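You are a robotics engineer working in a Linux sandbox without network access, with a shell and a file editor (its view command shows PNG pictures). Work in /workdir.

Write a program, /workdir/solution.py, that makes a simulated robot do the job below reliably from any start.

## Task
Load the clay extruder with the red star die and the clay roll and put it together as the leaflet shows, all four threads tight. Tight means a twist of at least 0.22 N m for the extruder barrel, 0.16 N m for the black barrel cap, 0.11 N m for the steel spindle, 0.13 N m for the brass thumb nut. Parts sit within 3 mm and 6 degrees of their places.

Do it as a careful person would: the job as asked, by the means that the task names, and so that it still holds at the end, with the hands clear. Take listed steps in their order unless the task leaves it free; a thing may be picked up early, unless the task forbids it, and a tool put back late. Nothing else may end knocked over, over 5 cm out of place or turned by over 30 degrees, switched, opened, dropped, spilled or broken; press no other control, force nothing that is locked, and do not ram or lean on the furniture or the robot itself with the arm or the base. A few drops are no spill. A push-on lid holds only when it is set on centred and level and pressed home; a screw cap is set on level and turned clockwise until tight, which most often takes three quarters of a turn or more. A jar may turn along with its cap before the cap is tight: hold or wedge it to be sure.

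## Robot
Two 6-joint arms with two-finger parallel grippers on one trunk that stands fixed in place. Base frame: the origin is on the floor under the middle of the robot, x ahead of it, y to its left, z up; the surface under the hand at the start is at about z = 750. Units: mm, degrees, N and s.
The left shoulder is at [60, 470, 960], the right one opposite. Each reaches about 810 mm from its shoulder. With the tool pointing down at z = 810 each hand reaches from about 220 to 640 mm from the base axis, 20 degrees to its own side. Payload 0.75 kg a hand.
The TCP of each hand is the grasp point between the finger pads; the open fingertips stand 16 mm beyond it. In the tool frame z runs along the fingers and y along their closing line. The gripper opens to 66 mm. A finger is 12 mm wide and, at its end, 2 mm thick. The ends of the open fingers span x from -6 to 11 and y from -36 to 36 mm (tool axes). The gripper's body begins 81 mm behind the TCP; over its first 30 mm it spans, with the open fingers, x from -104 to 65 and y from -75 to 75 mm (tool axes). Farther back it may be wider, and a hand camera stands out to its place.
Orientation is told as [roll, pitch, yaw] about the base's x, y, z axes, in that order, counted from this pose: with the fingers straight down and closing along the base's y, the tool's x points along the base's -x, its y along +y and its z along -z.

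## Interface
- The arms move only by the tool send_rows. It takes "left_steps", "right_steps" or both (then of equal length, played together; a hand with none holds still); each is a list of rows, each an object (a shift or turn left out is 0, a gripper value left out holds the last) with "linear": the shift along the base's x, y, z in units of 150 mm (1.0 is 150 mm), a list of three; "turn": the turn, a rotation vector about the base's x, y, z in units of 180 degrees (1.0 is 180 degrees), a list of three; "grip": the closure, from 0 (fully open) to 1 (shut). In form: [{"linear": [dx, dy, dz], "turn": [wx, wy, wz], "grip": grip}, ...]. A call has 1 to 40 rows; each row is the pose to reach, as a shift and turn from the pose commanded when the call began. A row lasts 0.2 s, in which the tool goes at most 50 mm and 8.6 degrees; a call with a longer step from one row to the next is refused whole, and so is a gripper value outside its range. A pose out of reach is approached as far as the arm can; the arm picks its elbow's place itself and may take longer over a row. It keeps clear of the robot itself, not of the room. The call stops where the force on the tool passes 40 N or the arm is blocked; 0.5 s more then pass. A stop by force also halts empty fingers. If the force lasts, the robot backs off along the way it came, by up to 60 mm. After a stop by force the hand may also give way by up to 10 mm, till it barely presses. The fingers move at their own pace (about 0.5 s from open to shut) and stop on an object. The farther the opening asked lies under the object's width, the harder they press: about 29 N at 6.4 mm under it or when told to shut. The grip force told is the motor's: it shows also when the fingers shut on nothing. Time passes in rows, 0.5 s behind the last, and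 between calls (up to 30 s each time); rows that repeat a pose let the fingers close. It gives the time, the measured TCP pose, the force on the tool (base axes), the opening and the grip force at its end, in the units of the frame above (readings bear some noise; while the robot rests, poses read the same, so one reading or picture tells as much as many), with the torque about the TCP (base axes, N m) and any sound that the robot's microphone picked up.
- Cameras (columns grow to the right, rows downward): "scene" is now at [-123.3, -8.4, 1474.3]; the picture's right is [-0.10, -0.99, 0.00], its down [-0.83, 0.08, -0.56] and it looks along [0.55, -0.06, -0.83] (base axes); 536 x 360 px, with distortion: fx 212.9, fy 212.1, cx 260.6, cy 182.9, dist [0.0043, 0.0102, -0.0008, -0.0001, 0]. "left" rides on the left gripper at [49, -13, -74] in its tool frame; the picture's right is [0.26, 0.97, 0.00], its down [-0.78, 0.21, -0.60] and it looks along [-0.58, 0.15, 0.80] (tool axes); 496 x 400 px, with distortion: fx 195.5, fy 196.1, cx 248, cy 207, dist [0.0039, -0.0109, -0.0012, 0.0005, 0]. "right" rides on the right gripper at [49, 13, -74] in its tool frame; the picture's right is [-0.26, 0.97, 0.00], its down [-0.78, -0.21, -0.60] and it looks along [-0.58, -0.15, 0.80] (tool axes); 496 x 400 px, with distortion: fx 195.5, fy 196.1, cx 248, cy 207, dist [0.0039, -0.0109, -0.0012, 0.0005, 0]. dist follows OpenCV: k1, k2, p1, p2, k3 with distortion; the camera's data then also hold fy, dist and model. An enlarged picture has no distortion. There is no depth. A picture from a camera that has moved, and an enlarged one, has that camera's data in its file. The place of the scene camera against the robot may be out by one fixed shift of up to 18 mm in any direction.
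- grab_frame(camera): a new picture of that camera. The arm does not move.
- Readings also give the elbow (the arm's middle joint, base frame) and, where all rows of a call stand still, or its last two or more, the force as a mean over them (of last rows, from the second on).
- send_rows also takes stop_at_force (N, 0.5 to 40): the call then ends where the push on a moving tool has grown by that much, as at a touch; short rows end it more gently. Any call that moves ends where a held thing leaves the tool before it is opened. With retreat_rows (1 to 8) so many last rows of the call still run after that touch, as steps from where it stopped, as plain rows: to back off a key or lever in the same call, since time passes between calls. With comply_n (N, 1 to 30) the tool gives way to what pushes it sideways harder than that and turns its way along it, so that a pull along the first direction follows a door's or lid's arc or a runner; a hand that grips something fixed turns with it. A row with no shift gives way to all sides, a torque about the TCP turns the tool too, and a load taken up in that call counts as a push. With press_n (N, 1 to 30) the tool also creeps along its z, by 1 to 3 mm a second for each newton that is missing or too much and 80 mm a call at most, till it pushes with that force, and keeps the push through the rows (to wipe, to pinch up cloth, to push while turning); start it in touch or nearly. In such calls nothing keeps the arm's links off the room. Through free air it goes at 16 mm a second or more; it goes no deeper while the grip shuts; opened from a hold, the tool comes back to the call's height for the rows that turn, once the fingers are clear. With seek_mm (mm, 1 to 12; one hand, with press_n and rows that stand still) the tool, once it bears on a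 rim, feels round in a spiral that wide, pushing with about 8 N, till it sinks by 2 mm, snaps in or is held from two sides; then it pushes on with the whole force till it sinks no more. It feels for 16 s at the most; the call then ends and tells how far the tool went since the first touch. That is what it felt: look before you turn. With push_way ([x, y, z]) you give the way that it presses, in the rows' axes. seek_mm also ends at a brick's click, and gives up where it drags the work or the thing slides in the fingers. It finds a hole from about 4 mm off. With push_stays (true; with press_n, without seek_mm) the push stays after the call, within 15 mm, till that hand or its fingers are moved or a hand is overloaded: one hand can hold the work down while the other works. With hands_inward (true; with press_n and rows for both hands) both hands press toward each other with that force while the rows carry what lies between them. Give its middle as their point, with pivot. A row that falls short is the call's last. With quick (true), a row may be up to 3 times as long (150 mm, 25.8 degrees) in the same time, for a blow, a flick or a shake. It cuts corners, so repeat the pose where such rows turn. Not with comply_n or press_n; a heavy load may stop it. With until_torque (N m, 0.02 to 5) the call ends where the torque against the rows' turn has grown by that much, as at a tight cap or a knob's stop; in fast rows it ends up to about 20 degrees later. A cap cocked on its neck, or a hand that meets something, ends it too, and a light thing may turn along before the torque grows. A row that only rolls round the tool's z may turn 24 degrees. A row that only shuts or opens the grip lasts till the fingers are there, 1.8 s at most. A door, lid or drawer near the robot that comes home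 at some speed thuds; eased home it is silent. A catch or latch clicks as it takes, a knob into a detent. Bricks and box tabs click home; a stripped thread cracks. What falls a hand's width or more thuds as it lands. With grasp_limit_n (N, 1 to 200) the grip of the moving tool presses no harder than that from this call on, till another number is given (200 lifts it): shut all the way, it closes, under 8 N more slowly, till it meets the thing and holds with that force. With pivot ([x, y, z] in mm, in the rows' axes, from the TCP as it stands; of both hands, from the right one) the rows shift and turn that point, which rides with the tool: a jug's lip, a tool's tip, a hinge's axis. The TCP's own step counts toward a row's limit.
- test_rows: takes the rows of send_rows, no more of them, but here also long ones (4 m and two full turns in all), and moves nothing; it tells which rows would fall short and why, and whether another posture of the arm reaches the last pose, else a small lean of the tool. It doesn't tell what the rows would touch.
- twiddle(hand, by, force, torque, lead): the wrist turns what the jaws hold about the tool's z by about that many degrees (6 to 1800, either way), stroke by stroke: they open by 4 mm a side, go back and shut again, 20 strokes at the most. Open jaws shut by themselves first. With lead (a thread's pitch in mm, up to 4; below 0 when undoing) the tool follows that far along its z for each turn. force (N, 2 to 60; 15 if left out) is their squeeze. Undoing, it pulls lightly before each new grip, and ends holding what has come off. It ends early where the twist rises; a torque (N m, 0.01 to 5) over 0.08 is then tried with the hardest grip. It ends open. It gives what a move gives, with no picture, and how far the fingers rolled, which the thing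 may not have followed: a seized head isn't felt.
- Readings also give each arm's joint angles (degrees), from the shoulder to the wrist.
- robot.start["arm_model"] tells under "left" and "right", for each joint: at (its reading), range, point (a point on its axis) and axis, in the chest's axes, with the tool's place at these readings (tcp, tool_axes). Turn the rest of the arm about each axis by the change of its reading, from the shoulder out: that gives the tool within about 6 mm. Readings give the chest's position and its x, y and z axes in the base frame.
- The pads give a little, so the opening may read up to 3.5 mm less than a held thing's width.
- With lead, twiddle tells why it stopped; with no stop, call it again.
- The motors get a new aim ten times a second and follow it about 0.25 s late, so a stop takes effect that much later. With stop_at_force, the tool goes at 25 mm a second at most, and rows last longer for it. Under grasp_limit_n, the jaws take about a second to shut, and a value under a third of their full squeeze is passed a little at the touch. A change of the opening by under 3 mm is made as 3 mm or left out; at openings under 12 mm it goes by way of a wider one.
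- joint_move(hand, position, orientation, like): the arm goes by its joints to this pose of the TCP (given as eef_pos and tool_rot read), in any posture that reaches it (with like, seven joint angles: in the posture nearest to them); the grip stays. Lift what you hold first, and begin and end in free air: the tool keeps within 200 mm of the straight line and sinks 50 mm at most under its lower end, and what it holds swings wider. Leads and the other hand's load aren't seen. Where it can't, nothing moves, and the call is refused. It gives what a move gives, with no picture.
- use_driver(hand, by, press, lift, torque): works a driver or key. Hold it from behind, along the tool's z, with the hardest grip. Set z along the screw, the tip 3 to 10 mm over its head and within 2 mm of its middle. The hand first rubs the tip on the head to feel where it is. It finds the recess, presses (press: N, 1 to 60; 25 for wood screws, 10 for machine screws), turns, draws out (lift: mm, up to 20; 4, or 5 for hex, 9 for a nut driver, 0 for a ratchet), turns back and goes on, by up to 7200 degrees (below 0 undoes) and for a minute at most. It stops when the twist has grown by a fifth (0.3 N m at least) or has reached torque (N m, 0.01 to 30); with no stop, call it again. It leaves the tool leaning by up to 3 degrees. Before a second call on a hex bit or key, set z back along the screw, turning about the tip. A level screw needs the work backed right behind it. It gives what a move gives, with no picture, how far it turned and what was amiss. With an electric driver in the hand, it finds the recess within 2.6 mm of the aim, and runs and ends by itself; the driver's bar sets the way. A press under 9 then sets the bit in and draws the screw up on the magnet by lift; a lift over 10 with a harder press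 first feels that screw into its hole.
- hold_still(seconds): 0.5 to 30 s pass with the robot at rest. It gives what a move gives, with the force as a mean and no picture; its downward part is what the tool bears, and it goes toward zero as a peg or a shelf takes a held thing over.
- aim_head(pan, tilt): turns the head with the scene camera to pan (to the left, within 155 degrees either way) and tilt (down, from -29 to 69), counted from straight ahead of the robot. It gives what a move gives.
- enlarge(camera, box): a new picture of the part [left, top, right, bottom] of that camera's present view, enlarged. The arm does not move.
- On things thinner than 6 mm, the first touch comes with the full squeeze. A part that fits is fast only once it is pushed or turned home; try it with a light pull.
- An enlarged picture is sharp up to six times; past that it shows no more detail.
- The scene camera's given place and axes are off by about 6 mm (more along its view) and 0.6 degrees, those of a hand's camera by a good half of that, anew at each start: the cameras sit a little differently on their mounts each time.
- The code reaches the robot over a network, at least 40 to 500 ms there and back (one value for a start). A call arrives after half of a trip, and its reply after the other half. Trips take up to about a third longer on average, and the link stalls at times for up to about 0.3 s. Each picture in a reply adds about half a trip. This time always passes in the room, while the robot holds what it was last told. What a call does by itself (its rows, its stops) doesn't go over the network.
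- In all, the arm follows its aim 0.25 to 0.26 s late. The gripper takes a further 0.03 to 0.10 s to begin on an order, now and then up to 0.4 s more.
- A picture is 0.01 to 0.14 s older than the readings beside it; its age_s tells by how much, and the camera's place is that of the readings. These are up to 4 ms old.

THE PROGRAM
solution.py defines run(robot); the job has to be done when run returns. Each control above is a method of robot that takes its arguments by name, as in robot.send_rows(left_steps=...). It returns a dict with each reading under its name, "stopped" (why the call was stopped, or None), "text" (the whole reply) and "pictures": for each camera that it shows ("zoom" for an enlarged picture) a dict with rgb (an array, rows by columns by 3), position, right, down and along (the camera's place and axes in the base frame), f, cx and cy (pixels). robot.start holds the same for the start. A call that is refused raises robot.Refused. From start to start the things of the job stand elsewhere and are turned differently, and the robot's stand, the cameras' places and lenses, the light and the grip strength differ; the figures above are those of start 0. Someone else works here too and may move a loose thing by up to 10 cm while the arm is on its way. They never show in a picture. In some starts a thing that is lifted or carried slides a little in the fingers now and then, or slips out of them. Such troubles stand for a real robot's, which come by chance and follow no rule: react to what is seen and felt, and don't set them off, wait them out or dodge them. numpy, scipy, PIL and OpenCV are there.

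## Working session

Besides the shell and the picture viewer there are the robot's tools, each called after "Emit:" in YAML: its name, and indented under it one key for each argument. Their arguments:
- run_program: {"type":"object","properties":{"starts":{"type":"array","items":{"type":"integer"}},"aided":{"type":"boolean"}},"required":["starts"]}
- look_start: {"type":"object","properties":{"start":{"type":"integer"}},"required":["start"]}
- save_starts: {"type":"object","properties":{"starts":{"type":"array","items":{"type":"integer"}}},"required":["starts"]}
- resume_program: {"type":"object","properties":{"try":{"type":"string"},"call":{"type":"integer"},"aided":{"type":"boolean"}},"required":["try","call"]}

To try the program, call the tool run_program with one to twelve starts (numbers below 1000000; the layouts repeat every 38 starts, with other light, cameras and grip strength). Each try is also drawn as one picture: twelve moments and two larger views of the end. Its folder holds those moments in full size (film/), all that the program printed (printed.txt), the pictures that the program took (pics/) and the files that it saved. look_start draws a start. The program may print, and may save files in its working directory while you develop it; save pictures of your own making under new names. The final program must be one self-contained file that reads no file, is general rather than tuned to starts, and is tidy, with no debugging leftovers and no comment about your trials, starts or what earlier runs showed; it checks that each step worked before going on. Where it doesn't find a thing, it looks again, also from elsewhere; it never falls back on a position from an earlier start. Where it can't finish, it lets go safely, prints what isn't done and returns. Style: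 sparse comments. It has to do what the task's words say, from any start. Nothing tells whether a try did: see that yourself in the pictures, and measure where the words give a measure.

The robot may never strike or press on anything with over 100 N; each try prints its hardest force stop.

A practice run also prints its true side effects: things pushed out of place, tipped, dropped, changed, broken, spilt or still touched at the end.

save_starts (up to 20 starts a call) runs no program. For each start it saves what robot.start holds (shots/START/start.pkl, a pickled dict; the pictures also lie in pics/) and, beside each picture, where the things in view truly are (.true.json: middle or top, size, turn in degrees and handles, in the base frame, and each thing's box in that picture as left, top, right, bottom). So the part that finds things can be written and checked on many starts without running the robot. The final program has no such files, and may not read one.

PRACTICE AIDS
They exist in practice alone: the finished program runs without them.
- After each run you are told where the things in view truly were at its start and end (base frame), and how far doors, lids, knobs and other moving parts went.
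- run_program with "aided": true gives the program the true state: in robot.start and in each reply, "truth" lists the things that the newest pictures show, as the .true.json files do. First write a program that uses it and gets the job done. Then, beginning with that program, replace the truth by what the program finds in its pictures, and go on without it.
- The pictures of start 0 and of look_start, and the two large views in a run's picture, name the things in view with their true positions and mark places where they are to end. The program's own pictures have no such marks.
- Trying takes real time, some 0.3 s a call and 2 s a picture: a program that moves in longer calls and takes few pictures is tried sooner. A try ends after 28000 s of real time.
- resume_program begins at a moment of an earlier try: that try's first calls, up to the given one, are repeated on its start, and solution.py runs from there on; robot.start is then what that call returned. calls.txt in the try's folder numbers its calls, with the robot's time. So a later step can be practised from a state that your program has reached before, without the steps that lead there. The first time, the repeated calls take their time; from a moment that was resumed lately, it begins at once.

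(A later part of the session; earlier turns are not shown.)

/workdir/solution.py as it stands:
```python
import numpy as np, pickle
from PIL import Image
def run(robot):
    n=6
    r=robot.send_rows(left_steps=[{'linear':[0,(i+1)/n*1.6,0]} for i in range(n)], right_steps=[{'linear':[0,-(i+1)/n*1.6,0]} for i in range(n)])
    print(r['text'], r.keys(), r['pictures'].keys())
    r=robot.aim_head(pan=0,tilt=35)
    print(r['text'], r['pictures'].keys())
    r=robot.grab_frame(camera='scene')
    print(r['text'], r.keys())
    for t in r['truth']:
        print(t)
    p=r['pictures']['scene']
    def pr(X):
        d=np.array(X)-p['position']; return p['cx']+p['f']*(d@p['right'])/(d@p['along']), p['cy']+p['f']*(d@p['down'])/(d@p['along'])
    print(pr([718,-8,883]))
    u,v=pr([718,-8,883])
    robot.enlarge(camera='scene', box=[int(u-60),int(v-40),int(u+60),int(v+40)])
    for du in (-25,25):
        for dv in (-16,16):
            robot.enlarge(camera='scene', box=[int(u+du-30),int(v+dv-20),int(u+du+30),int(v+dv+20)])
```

Emit:
run_program:
  starts: [0]
  aided: true

```text
start 0: the program ran to its end; ended at 4 s after 8 calls; force stops 0; side effects: none; picture: runs/003_start0/film.png
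truly, at the start (base frame, mm): extruder stand middle [500.0, 30.0, 797.0], turned -90.0 degrees; red star die middle [268.0, 109.0, 760.0], turned 124.0 degrees; red clay roll middle [421.0, 201.0, 788.0], turned 33.0 degrees; brass piston middle [267.0, 322.0, 767.0], turned -178.0 degrees; orange handle bar middle [378.0, -221.0, 766.0], turned 76.0 degrees; white catch slide middle [351.0, -46.0, 768.0], turned -105.0 degrees; extruder barrel middle [486.0, 363.0, 783.0], turned -162.0 degrees; black barrel cap middle [472.0, -307.0, 780.0], turned -117.0 degrees; steel spindle middle [299.0, -248.0, 775.0], turned 30.0 degrees; brass thumb nut middle [478.0, -207.0, 766.0], turned -12.0 degrees; extruder ware board middle [440.0, 30.0, 763.0], turned -90.0 degrees; blue round die middle [345.0, 190.0, 769.0], turned -90.0 degrees; yellow square die middle [345.0, 340.0, 769.0], turned -90.0 degrees; extruder leaflet middle [718.0, -8.0, 883.0], turned -89.0 degrees
truly, at the end (base frame, mm): extruder stand middle [500.0, 30.0, 797.0], turned -90.0 degrees; red star die middle [268.0, 109.0, 760.0], turned 124.0 degrees; red clay roll middle [421.0, 201.0, 788.0], turned 33.0 degrees; brass piston middle [267.0, 322.0, 767.0], turned -178.0 degrees; orange handle bar middle [378.0, -221.0, 766.0], turned 76.0 degrees; white catch slide middle [351.0, -46.0, 768.0], turned -105.0 degrees; extruder barrel middle [486.0, 363.0, 783.0], turned -162.0 degrees; black barrel cap middle [472.0, -307.0, 780.0], turned -117.0 degrees; steel spindle middle [299.0, -248.0, 775.0], turned 30.0 degrees; brass thumb nut middle [478.0, -207.0, 766.0], turned -12.0 degrees; yellow square die middle [345.0, 340.0, 769.0], turned -90.0 degrees; blue round die middle [345.0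, 190.0, 769.0], turned -90.0 degrees
force: [5.5, -4.4, 5.0]
left_ft_torque: [-0.07, -0.11, 0.09]
left_gripper_width: 65.9
left_gripper_force: 0.0
left_joint angles: [27.0, -24.2, 0.0, 106.3, 0.2, 98.9, 26.9]
left_elbow: [-1.0, 501.1, 1257.9]
right_eef_pos: [330.9, -365.8, 1007.6]
right_tool_rot: [-0.4, 1.1, 0.2]
right_force: [7.6, 3.8, 3.2]
right_ft_torque: [-0.08, 0.07, -0.1]
right_gripper_width: 65.9
right_gripper_force: 0.0
right_joint angles: [21.0, -11.2, 0.0, 112.4, 0.0, 80.0, 20.7]
right_elbow: [60.0, -470.0, 1265.8]
chest position: [0.0, -0.0, 960.3]
chest axes: [[1.0, 0.0, 0.0], [0.0, 1.0, 0.0], [0.0, 0.0, 1.0]]
head pan, tilt: [0.1, 35.1] dict_keys([])
taken dict_keys(['stopped', 'text', 'taken', 'truth', 'pictures'])
{'name': 'extruder stand', 'centre': [500.0, 30.0, 797.0], 'size': [160.0, 120.0, 74.0], 'yaw': -90.0, 'tilt': 0, 'foot_top_z': [760.0, 834.0]}
{'name': 'red star die', 'centre': [268.0, 109.0, 760.0], 'size': [37.0, 37.0, 18.0], 'yaw': 124.0, 'tilt': 6, 'foot_top_z': [748.0, 771.0]}
{'name': 'red clay roll', 'centre': [421.0, 201.0, 788.0], 'size': [28.0, 28.0, 56.0], 'yaw': 33.0, 'tilt': 0, 'foot_top_z': [760.0, 816.0]}
{'name': 'brass piston', 'centre': [267.0, 322.0, 767.0], 'size': [29.0, 29.0, 24.0], 'yaw': -178.0, 'tilt': 27, 'foot_top_z': [749.0, 784.0]}
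{'name': 'orange handle bar', 'centre': [378.0, -221.0, 766.0], 'size': [110.0, 22.0, 12.0], 'yaw': 76.0, 'tilt': 0, 'foot_top_z': [760.0, 772.0]}
{'name': 'white catch slide', 'centre': [351.0, -46.0, 768.0], 'size': [54.0, 110.0, 16.0], 'yaw': -105.0, 'tilt': 0, 'foot_top_z': [760.0, 776.0]}
{'name': 'extruder barrel', 'centre': [486.0, 363.0, 783.0], 'size': [52.0, 52.0, 92.0], 'yaw': -162.0, 'tilt': 97, 'foot_top_z': [752.0, 815.0]}
{'name': 'black barrel cap', 'centre': [472.0, -307.0, 780.0], 'size': [48.0, 48.0, 40.0], 'yaw': -117.0, 'tilt': 0, 'foot_top_z': [760.0, 800.0]}
{'name': 'steel spindle', 'centre': [299.0, -248.0, 775.0], 'size': [30.0, 30.0, 72.0], 'yaw': 30.0, 'tilt': 90, 'foot_top_z': [760.0, 790.0]}
{'name': 'brass thumb nut', 'centre': [478.0, -207.0, 766.0], 'size': [27.0, 27.0, 13.0], 'yaw': -12.0, 'tilt': 0, 'foot_top_z': [760.0, 773.0]}
{'name': 'yellow square die', 'centre': [345.0, 340.0, 769.0], 'size': [37.0, 37.0, 18.0], 'yaw': -90.0, 'tilt': 0, 'foot_top_z': [760.0, 778.0]}
{'name': 'blue round die', 'centre': [345.0, 190.0, 769.0], 'size': [37.0, 37.0, 18.0], 'yaw': -90.0, 'tilt': 0, 'foot_top_z': [760.0, 778.0]}
(np.float64(262.4275566186511), np.float64(191.93659759066213))
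```

View /tmp/m1.png

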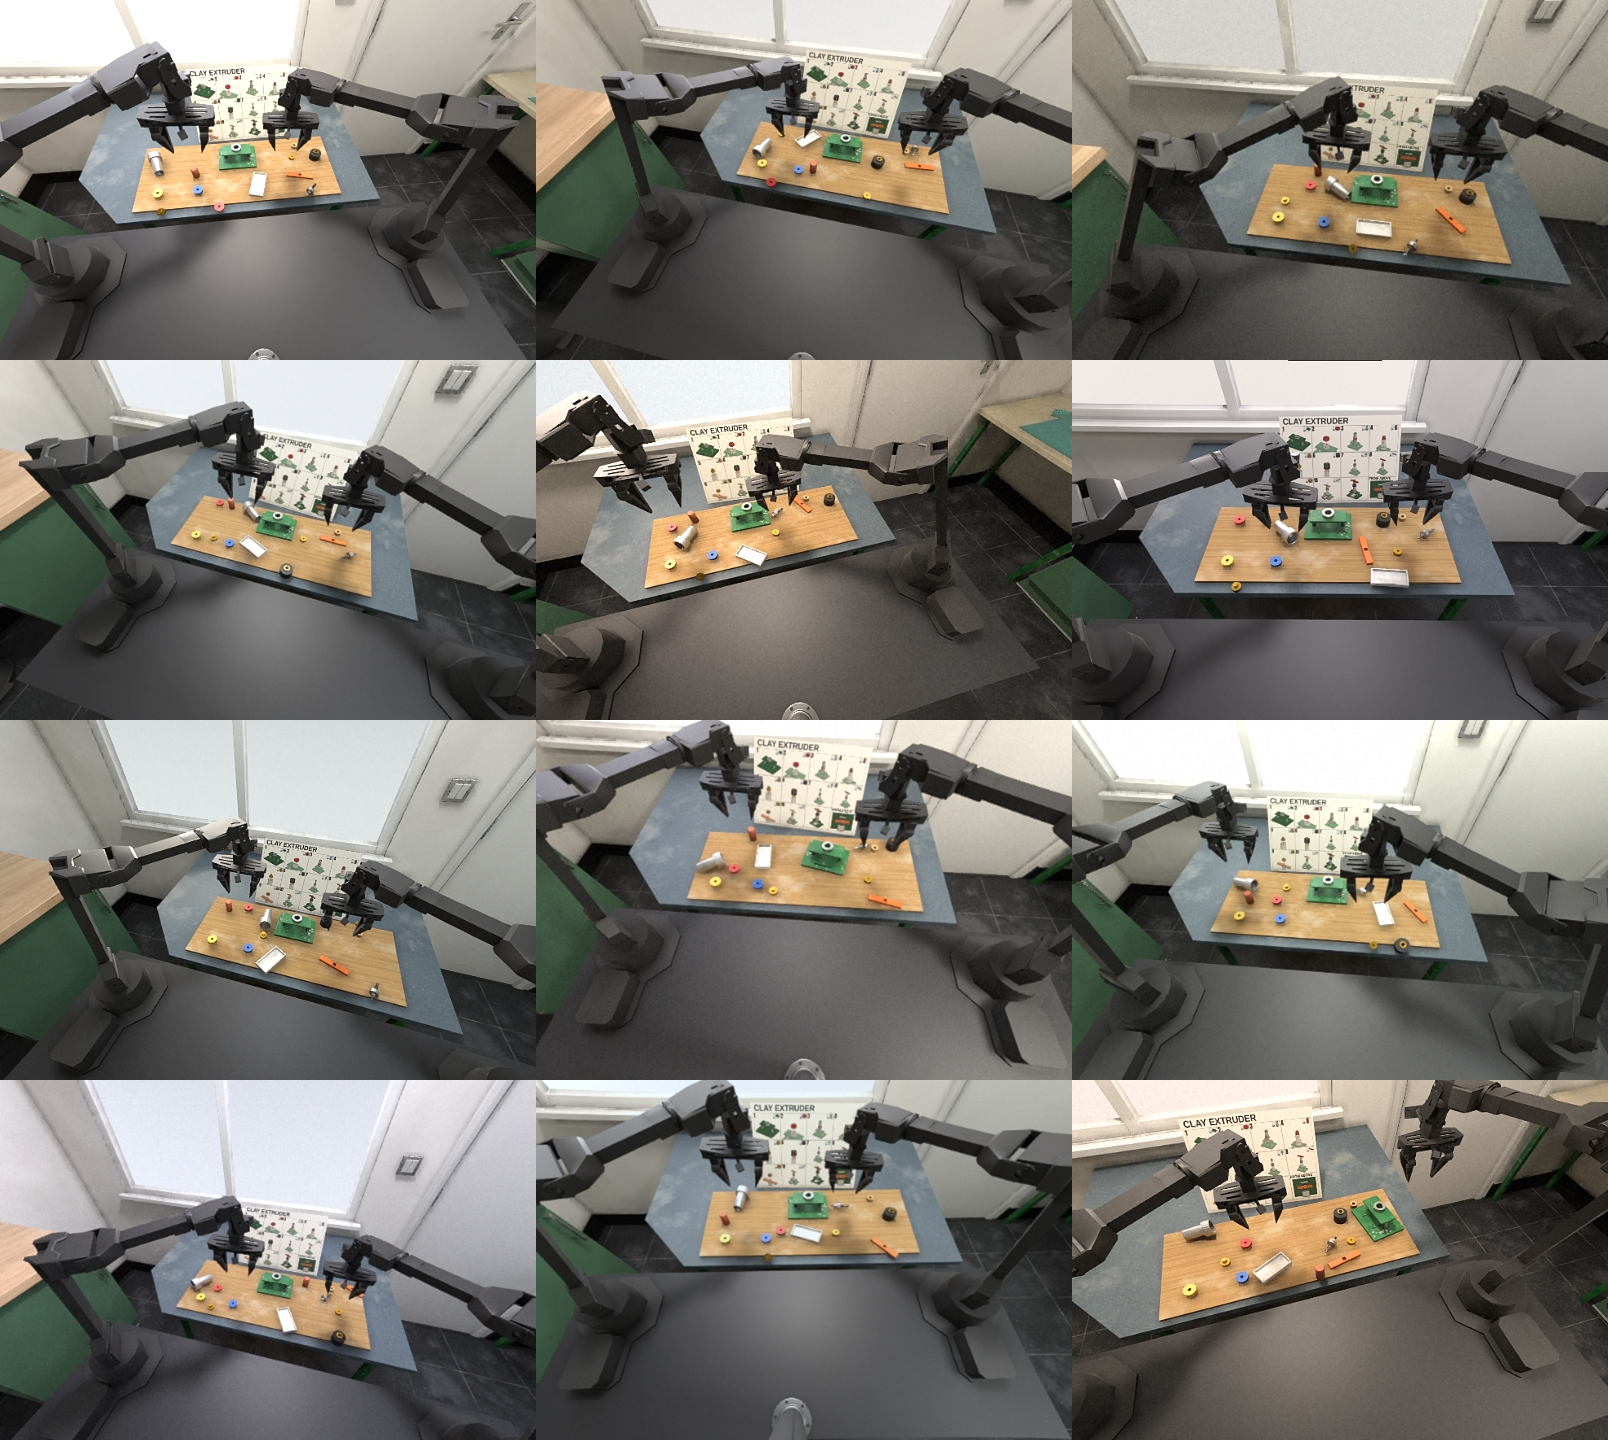

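```bash
cd /workdir; ls runs/003_start0/pics; python3 - <<'EOF'
from PIL import Image
import glob
fs=sorted(glob.glob('/workdir/runs/003_start0/pics/*zoom.png'))
ims=[Image.open(f).convert('RGB') for f in fs]
print([i.size for i in ims])
W=Image.new('RGB',(536*2,360*2))
for k,(i,j) in enumerate([(0,0),(0,1),(1,0),(1,1)]): W.paste(ims[k+1],(i*536,j*360))
W=W.resize((1608,1080),Image.LANCZOS)
W.save('/tmp/m1.png')
EOF
```

```text
000_left.json
000_left.png
000_right.json
000_right.png
000_scene.json
000_scene.png
003_scene.json
003_scene.png
004_zoom.json
004_zoom.png
005_zoom.json
005_zoom.png
006_zoom.json
006_zoom.png
007_zoom.json
007_zoom.png
008_zoom.json
008_zoom.png
[(536, 357), (536, 357), (536, 357), (536, 357), (536, 357)]
```

View /tmp/m1.png

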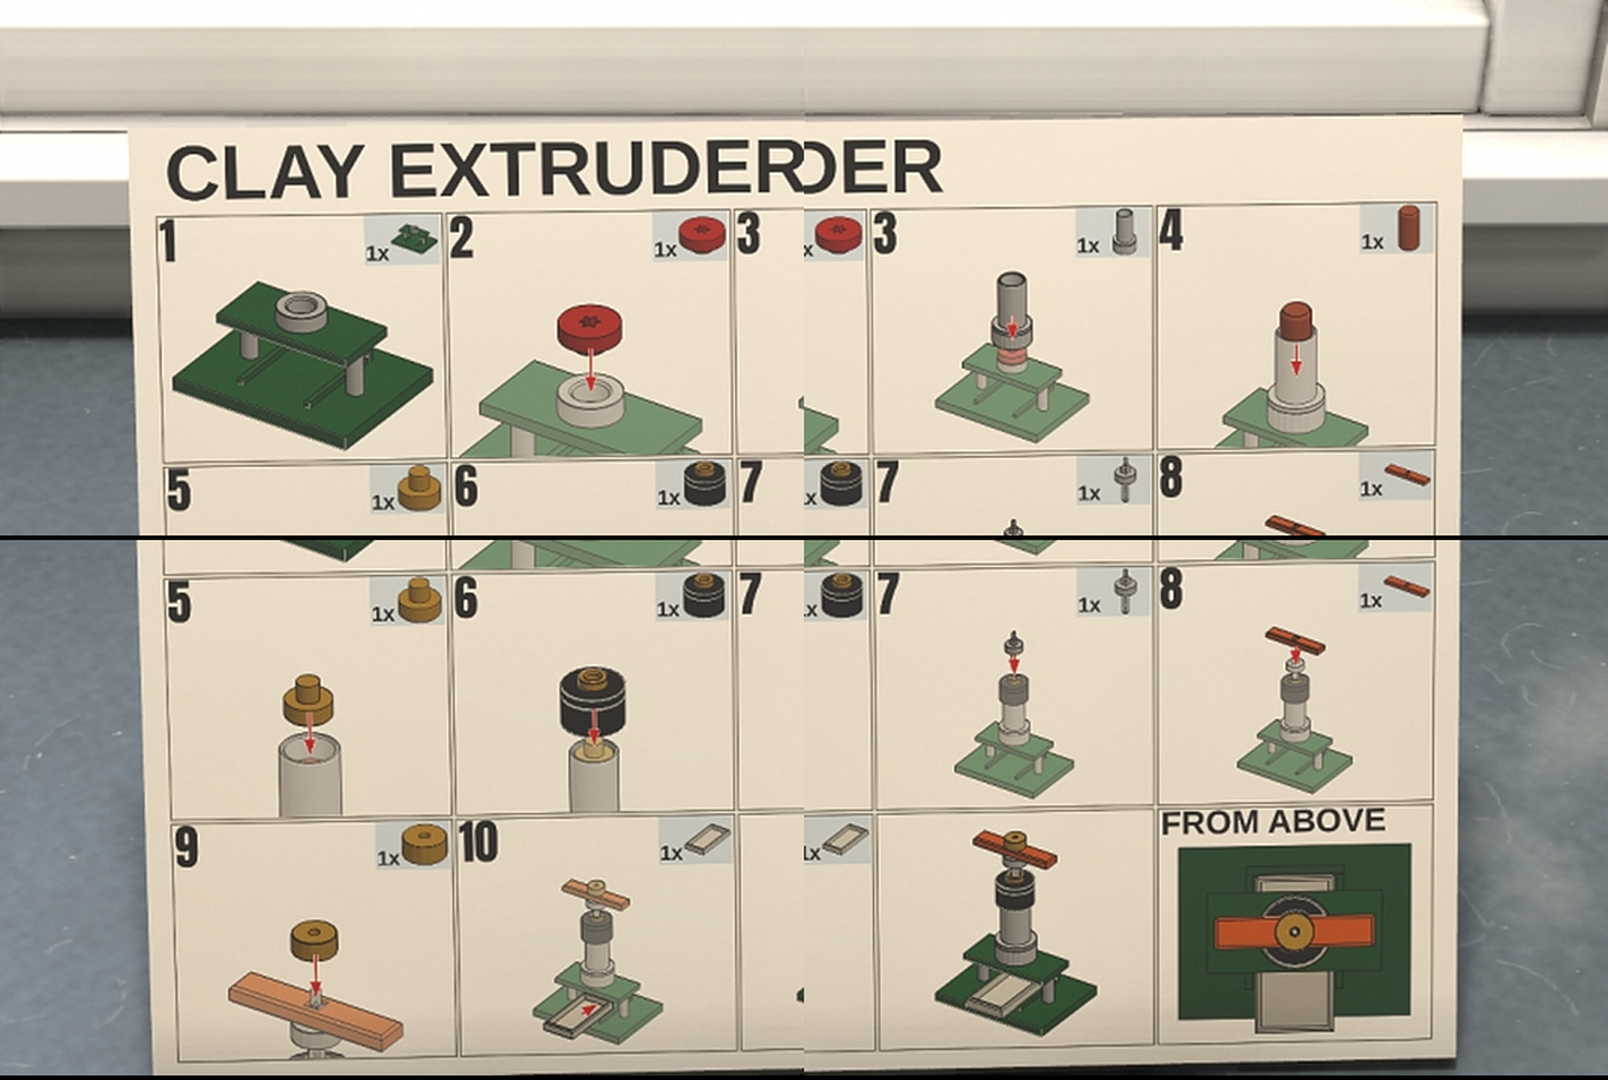

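```bash
mkdir -p /workdir/dev && cd /workdir/dev && cat > base0.py <<'EOF'
import numpy as np, pickle, cv2
from scipy.spatial.transform import Rotation as Rot
R0=np.diag([-1.,1,-1])
def rv(v): return Rot.from_rotvec(np.radians(v)).as_matrix()
def rlog(R): return np.degrees(Rot.from_matrix(R).as_rotvec())
def rpy(a): return Rot.from_euler('xyz',a,degrees=True).as_matrix()@R0
def torpy(R): return Rot.from_matrix(R@R0).as_euler('xyz',degrees=True)
def Rz(a): return rv([0,0,a])
def Ry(a): return rv([0,a,0])
def Rx(a): return rv([a,0,0])
SG={'left':1,'right':-1}
LOG=[]
class B:
    def __init__(s,robot):
        s.r=robot; s.last=dict(robot.start); s.truth={t['name']:t for t in robot.start.get('truth',[])}
    def call(s,name,**k):
        r=getattr(s.r,name)(**k)
        s.last.update({a:b for a,b in r.items() if a!='pictures'})
        for t in r.get('truth',[]) or []: s.truth[t['name']]=t
        return r
    def pose(s,h): return np.array(s.last[h+'_eef_pos'],float), rpy(s.last[h+'_tool_rot'])
    def step(s,h,d,w=(0,0,0),grip=None,v=35,va=7,hold=1,**k):
        d=np.array(d,float); w=np.array(w,float)
        n=int(max(1,np.ceil(np.linalg.norm(d)/v),np.ceil(np.linalg.norm(w)/va)))
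        rows=[{'linear':list(d*(i+1)/n/150),'turn':list(w*(i+1)/n/180)} for i in range(n)]
        rows+= [dict(rows[-1]) for _ in range(hold)]
        if grip is not None:
            for r in rows: r['grip']=grip
        return s.call('send_rows',**{h+'_steps':rows},**k)
    def go(s,h,p,R,it=2,**k):
        for i in range(it):
            p0,Rr=s.pose(h)
            r=s.step(h,np.array(p)-p0,rlog(R@Rr.T),**k)
        return r
    def pic(s,cam,box=None,tag=''):
        r=s.call('grab_frame',camera=cam) if box is None else s.call('enlarge',camera=cam,box=[int(b) for b in box])
        p=dict(r['pictures'][cam if box is None else 'zoom'])
        p['cam']=cam; p['box']=box; p['tag']=tag
        p['state']={k:v for k,v in s.last.items() if k.startswith(('left_','right_','time','head'))}
        p['truth']=dict(s.truth)
        LOG.append(p)
        return p
    def save(s,n='log.pkl'): pickle.dump(LOG,open(n,'wb'))
    def show(s,h,t=''):
        L=s.last; print(t,h,'t',L['time_s'],L[h+'_eef_pos'],L[h+'_tool_rot'],'F',L[h+'_force'],'T',L[h+'_ft_torque'],'w',L[h+'_gripper_width'],L[h+'_gripper_force'],'q',L[h+'_joint angles'],L['stopped'])
def proj(p,X):
    d=np.array(X,float)-p['position']; return np.array([p['cx']+p['f']*(d@p['right'])/(d@p['along']), p['cy']+p['f']*(d@p['down'])/(d@p['along'])])
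EOF
cat > t1.py <<'EOF'
def run(robot):
    b=B(robot)
    import time,os
    print(os.getcwd(), cv2.__version__, os.cpu_count())
    T=b.truth
    b.step('right',[0,-200,0])
    for h,names in (('left',['extruder barrel','red clay roll','brass piston','red star die','white catch slide']),('right',['steel spindle','orange handle bar','brass thumb nut','black barrel cap'])):
        for n in names:
            c=np.array(T[n]['centre'])
            p0,R=b.pose(h)
            az=np.degrees(np.arctan2(c[1]-470*SG[h],c[0]-60))
            R=Rz(az)@R0
            b.go(h,[c[0],c[1],880],R,it=1); b.show(h,n)
            b.go(h,[c[0],c[1],T[n]['foot_top_z'][1]+35],R); b.show(h,n)
            p=b.pic(h,tag=n)
            u,v=proj(p,c)
            b.pic(h,[u-75,v-60,u+75,v+60],tag=n)
            b.step(h,[0,0,70])
        if h=='left':
            b.go(h,[420,110,900],Rz(-30)@R0); b.show(h)
            p=b.pic(h,tag='stand')
            b.go(h,[300,350,950],Rz(-30)@R0)
    p=b.pic('scene')
    u,v=proj(p,b.pose('right')[0]+[0,0,60])
    b.pic('scene',[u-45,v-30,u+45,v+30])
    b.save()
EOF
cat base0.py t1.py > ../solution.py
```

```text
(no output)
```

Emit:
run_program:
  starts: [0]
  aided: true

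```text
start 0: the program ran to its end; ended at 60 s after 62 calls; force stops 0; side effects: none; picture: runs/004_start0/film.png
truly, at the start (base frame, mm): extruder stand middle [500.0, 30.0, 797.0], turned -90.0 degrees; red star die middle [268.0, 109.0, 760.0], turned 124.0 degrees; red clay roll middle [421.0, 201.0, 788.0], turned 33.0 degrees; brass piston middle [267.0, 322.0, 767.0], turned -178.0 degrees; orange handle bar middle [378.0, -221.0, 766.0], turned 76.0 degrees; white catch slide middle [351.0, -46.0, 768.0], turned -105.0 degrees; extruder barrel middle [486.0, 363.0, 783.0], turned -162.0 degrees; black barrel cap middle [472.0, -307.0, 780.0], turned -117.0 degrees; steel spindle middle [299.0, -248.0, 775.0], turned 30.0 degrees; brass thumb nut middle [478.0, -207.0, 766.0], turned -12.0 degrees; extruder ware board middle [440.0, 30.0, 763.0], turned -90.0 degrees; blue round die middle [345.0, 190.0, 769.0], turned -90.0 degrees; yellow square die middle [345.0, 340.0, 769.0], turned -90.0 degrees; extruder leaflet middle [718.0, -8.0, 883.0], turned -89.0 degrees
truly, at the end (base frame, mm): extruder stand middle [500.0, 30.0, 797.0], turned -90.0 degrees; red star die middle [268.0, 109.0, 760.0], turned 124.0 degrees; red clay roll middle [421.0, 201.0, 788.0], turned 33.0 degrees; brass piston middle [267.0, 322.0, 767.0], turned -178.0 degrees; orange handle bar middle [378.0, -221.0, 766.0], turned 76.0 degrees; white catch slide middle [351.0, -46.0, 768.0], turned -105.0 degrees; extruder barrel middle [486.0, 363.0, 783.0], turned -162.0 degrees; black barrel cap middle [472.0, -307.0, 780.0], turned -117.0 degrees; steel spindle middle [299.0, -248.0, 775.0], turned 30.0 degrees; brass thumb nut middle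 [478.0, -207.0, 766.0], turned -12.0 degrees; yellow square die middle [345.0, 340.0, 769.0], turned -90.0 degrees; blue round die middle [345.0, 190.0, 769.0], turned -90.0 degrees; extruder ware board middle [440.0, 30.0, 763.0], turned -90.0 degrees; extruder leaflet middle [718.0, -8.0, 883.0], turned -89.0 degrees
 895.2] [-0.1, -1.5, -36.2] F [5.3, -6.9, -0.9] T [0.14, 0.07, 0.05] w 65.9 0.0 q [36.2, -9.7, 0.0, 134.4, 0.1, 53.8, -0.1] None
brass piston left t 18.5 [263.2, 325.0, 816.8] [0.0, 0.8, -35.5] F [-4.3, 0.8, 1.8] T [0.03, 0.09, 0.07] w 65.9 0.0 q [35.5, 2.6, 0.0, 140.6, 0.0, 37.6, 0.0] None
red star die left t 22.1 [273.4, 111.9, 881.2] [0.0, -0.6, -59.1] F [-5.6, 9.5, -1.9] T [-0.16, -0.02, 0.15] w 65.9 0.0 q [59.2, 18.6, 0.0, 100.2, 0.0, 60.6, 0.0] None
red star die left t 24.5 [268.0, 109.5, 806.1] [0.0, 0.0, -60.3] F [-0.2, 0.5, 4.0] T [-0.09, -0.06, 0.01] w 65.9 0.0 q [60.1, 26.8, 0.0, 103.8, 0.0, 49.4, -0.3] None
white catch slide left t 28.3 [353.3, -46.9, 880.5] [0.1, -0.3, -60.7] F [-5.8, 11.3, 0.6] T [-0.02, -0.06, -0.01] w 65.9 0.0 q [60.5, 64.8, 0.0, 16.3, -0.1, 98.7, -0.3] None
white catch slide left t 30.4 [350.2, -45.1, 808.7] [0.1, 0.3, -60.6] F [14.0, -24.9, -3.7] T [0.04, -0.05, -0.09] w 65.9 0.1 q [60.6, 62.9, 0.0, 33.8, -0.1, 83.6, 0.0] None
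 left t 34.7 [418.3, 108.4, 899.6] [0.0, -0.3, -30.1] F [11.0, -11.5, -1.5] T [-0.03, -0.11, 0.06] w 65.9 0.0 q [45.3, 34.2, 0.0, 70.4, -0.1, 75.2, 15.1] None
steel spindle right t 40.5 [301.8, -249.3, 885.5] [0.6, -0.7, 42.2] F [2.1, 0.6, 3.3] T [0.0, 0.13, -0.2] w 65.9 0.0 q [42.0, 3.6, 0.0, 121.1, 0.7, 54.7, -0.7] None
steel spindle right t 42.7 [299.1, -248.2, 824.1] [0.0, 0.1, 43.3] F [2.8, 0.2, 2.1] T [-0.06, 0.09, 0.12] w 65.9 0.0 q [42.9, 11.8, 0.0, 124.7, -0.1, 43.6, -0.4] None
orange handle bar right t 45.5 [376.9, -217.3, 884.0] [0.0, -0.6, 38.7] F [-8.2, -6.0, -0.6] T [0.02, -0.14, 0.07] w 65.9 0.1 q [38.6, 16.4, 0.0, 103.0, 0.0, 60.0, -0.2] None
orange handle bar right t 47.9 [377.4, -222.0, 806.3] [0.0, -0.1, 37.8] F [-0.7, 1.2, 2.5] T [0.09, -0.09, 0.01] w 65.9 0.0 q [38.0, 24.8, 0.0, 107.3, 0.0, 47.8, 0.1] None
brass thumb nut right t 50.9 [479.5, -204.7, 886.7] [-0.1, -1.1, 32.3] F [-11.2, -6.1, 0.0] T [0.02, -0.13, 0.11] w 65.9 0.0 q [32.4, 31.8, 0.0, 77.1, -0.1, 70.0, 0.1] None
brass thumb nut right t 53.3 [478.0, -207.3, 807.4] [0.2, -0.2, 31.9] F [1.1, 1.9, 3.4] T [-0.11, 0.05, -0.04] w 65.9 0.1 q [32.1, 38.5, 0.0, 81.5, 0.2, 59.8, 0.1] None
black barrel cap right t 56.1 [477.4, -305.6, 887.2] [0.0, -0.9, 21.3] F [12.3, 4.8, -1.5] T [-0.09, 0.1, -0.09] w 65.9 0.0 q [21.5, 23.3, 0.0, 91.4, 0.0, 64.5, 0.2] None
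black barrel cap right t 58.2 [471.4, -308.5, 833.7] [-0.1, 0.3, 21.5] F [-1.1, -1.2, 4.6] T [-0.06, 0.0, -0.04] w 65.9 0.0 q [21.5, 27.7, 0.0, 95.6, -0.1, 57.1, 0.0] None
```

```bash
cd /workdir; ls runs/004_start0 runs/004_start0/pics | head -80 | tr '\n' ' '; cat runs/004_start0/printed.txt
```

```text
runs/004_start0: calls.txt film film.png log.pkl pics printed.txt solution.py  runs/004_start0/pics: 000_left.json 000_left.png 000_right.json 000_right.png 000_scene.json 000_scene.png 006_left.json 006_left.png 007_zoom.json 007_zoom.png 013_left.json 013_left.png 014_zoom.json 014_zoom.png 020_left.json 020_left.png 021_zoom.json 021_zoom.png 027_left.json 027_left.png 028_zoom.json 028_zoom.png 034_left.json 034_left.png 035_zoom.json 035_zoom.png 040_left.json 040_left.png 047_right.json 047_right.png 048_zoom.json 048_zoom.png 054_right.json 054_right.png 055_zoom.json 055_zoom.png 061_right.json 061_right.png 062_zoom.json 062_zoom.png 068_right.json 068_right.png 069_zoom.json 069_zoom.png 071_scene.json 071_scene.png 072_zoom.json 072_zoom.png /workdir/runs/004_start0 4.12.0 2
extruder barrel left t 5.2 [478.3, 363.7, 879.9] [-1.1, 1.0, -13.8] F [-11.4, 2.2, -0.5] T [0.09, 0.11, 0.1] w 65.9 0.0 q [13.8, 22.0, 0.0, 94.9, 1.3, 64.1, -0.6] None
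extruder barrel left t 7.1 [486.9, 363.8, 850.1] [0.2, -0.2, -14.2] F [3.0, -0.3, 2.0] T [-0.08, -0.1, -0.05] w 65.9 0.0 q [14.1, 25.5, 0.0, 95.7, -0.3, 58.7, 0.0] None
red clay roll left t 10.5 [423.1, 201.6, 890.2] [0.1, -1.0, -36.3] F [-9.9, 7.4, -0.4] T [0.04, 0.13, 0.06] w 65.9 0.2 q [36.5, 23.4, 0.0, 90.6, -0.1, 65.1, 0.2] None
red clay roll left t 12.7 [422.1, 200.9, 851.4] [0.0, -0.1, -36.7] F [1.8, -0.5, 3.0] T [-0.11, -0.02, 0.01] w 65.9 0.0 q [36.6, 27.3, 0.0, 92.4, 0.0, 60.4, -0.2] None
brass piston left t 16.1 [269.8, 316.4, 895.2] [-0.1, -1.5, -36.2] F [5.3, -6.9, -0.9] T [0.14, 0.07, 0.05] w 65.9 0.0 q [36.2, -9.7, 0.0, 134.4, 0.1, 53.8, -0.1] None
brass piston left t 18.5 [263.2, 325.0, 816.8] [0.0, 0.8, -35.5] F [-4.3, 0.8, 1.8] T [0.03, 0.09, 0.07] w 65.9 0.0 q [35.5, 2.6, 0.0, 140.6, 0.0, 37.6, 0.0] None
red star die left t 22.1 [273.4, 111.9, 881.2] [0.0, -0.6, -59.1] F [-5.6, 9.5, -1.9] T [-0.16, -0.02, 0.15] w 65.9 0.0 q [59.2, 18.6, 0.0, 100.2, 0.0, 60.6, 0.0] None
red star die left t 24.5 [268.0, 109.5, 806.1] [0.0, 0.0, -60.3] F [-0.2, 0.5, 4.0] T [-0.09, -0.06, 0.01] w 65.9 0.0 q [60.1, 26.8, 0.0, 103.8, 0.0, 49.4, -0.3] None
white catch slide left t 28.3 [353.3, -46.9, 880.5] [0.1, -0.3, -60.7] F [-5.8, 11.3, 0.6] T [-0.02, -0.06, -0.01] w 65.9 0.0 q [60.5, 64.8, 0.0, 16.3, -0.1, 98.7, -0.3] None
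white catch slide left t 30.4 [350.2, -45.1, 808.7] [0.1, 0.3, -60.6] F [14.0, -24.9, -3.7] T [0.04, -0.05, -0.09] w 65.9 0.1 q [60.6, 62.9, 0.0, 33.8, -0.1, 83.6, 0.0] None
 left t 34.7 [418.3, 108.4, 899.6] [0.0, -0.3, -30.1] F [11.0, -11.5, -1.5] T [-0.03, -0.11, 0.06] w 65.9 0.0 q [45.3, 34.2, 0.0, 70.4, -0.1, 75.2, 15.1] None
steel spindle right t 40.5 [301.8, -249.3, 885.5] [0.6, -0.7, 42.2] F [2.1, 0.6, 3.3] T [0.0, 0.13, -0.2] w 65.9 0.0 q [42.0, 3.6, 0.0, 121.1, 0.7, 54.7, -0.7] None
steel spindle right t 42.7 [299.1, -248.2, 824.1] [0.0, 0.1, 43.3] F [2.8, 0.2, 2.1] T [-0.06, 0.09, 0.12] w 65.9 0.0 q [42.9, 11.8, 0.0, 124.7, -0.1, 43.6, -0.4] None
orange handle bar right t 45.5 [376.9, -217.3, 884.0] [0.0, -0.6, 38.7] F [-8.2, -6.0, -0.6] T [0.02, -0.14, 0.07] w 65.9 0.1 q [38.6, 16.4, 0.0, 103.0, 0.0, 60.0, -0.2] None
orange handle bar right t 47.9 [377.4, -222.0, 806.3] [0.0, -0.1, 37.8] F [-0.7, 1.2, 2.5] T [0.09, -0.09, 0.01] w 65.9 0.0 q [38.0, 24.8, 0.0, 107.3, 0.0, 47.8, 0.1] None
brass thumb nut right t 50.9 [479.5, -204.7, 886.7] [-0.1, -1.1, 32.3] F [-11.2, -6.1, 0.0] T [0.02, -0.13, 0.11] w 65.9 0.0 q [32.4, 31.8, 0.0, 77.1, -0.1, 70.0, 0.1] None
brass thumb nut right t 53.3 [478.0, -207.3, 807.4] [0.2, -0.2, 31.9] F [1.1, 1.9, 3.4] T [-0.11, 0.05, -0.04] w 65.9 0.1 q [32.1, 38.5, 0.0, 81.5, 0.2, 59.8, 0.1] None
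black barrel cap right t 56.1 [477.4, -305.6, 887.2] [0.0, -0.9, 21.3] F [12.3, 4.8, -1.5] T [-0.09, 0.1, -0.09] w 65.9 0.0 q [21.5, 23.3, 0.0, 91.4, 0.0, 64.5, 0.2] None
black barrel cap right t 58.2 [471.4, -308.5, 833.7] [-0.1, 0.3, 21.5] F [-1.1, -1.2, 4.6] T [-0.06, 0.0, -0.04] w 65.9 0.0 q [21.5, 27.7, 0.0, 95.6, -0.1, 57.1, 0.0] None
```

```bash
cd /workdir/dev; cat > mont.py <<'EOF'
import sys
from PIL import Image, ImageDraw
def mont(fs,out='/tmp/m1.png',cols=3,scale=1.0,labels=None):
    ims=[Image.open(f).convert('RGB') if isinstance(f,str) else Image.fromarray(f) for f in fs]
    w=int(max(i.size[0] for i in ims)*scale); h=int(max(i.size[1] for i in ims)*scale)
    rows=(len(ims)+cols-1)//cols
    W=Image.new('RGB',(w*min(cols,len(ims)),h*rows))
    for k,im in enumerate(ims):
        if scale!=1: im=im.resize((int(im.size[0]*scale),int(im.size[1]*scale)),Image.LANCZOS)
        W.paste(im,((k%cols)*w,(k//cols)*h))
        t=labels[k] if labels else (fs[k].split('/')[-1][:-4] if isinstance(fs[k],str) else str(k))
        ImageDraw.Draw(W).text(((k%cols)*w+3,(k//cols)*h+2),str(t),fill=(0,255,255))
    W.save(out)
if __name__=='__main__':
    mont(sys.argv[3:],cols=int(sys.argv[1]),scale=float(sys.argv[2]))
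EOF
cd ../runs/004_start0/pics; python3 /workdir/dev/mont.py 3 1 006_left.png 007_zoom.png 013_left.png 021_zoom.png 028_zoom.png 034_left.png 040_left.png 047_right.png 048_zoom.png 055_zoom.png 062_zoom.png 069_zoom.png
```

```text
(no output)
```

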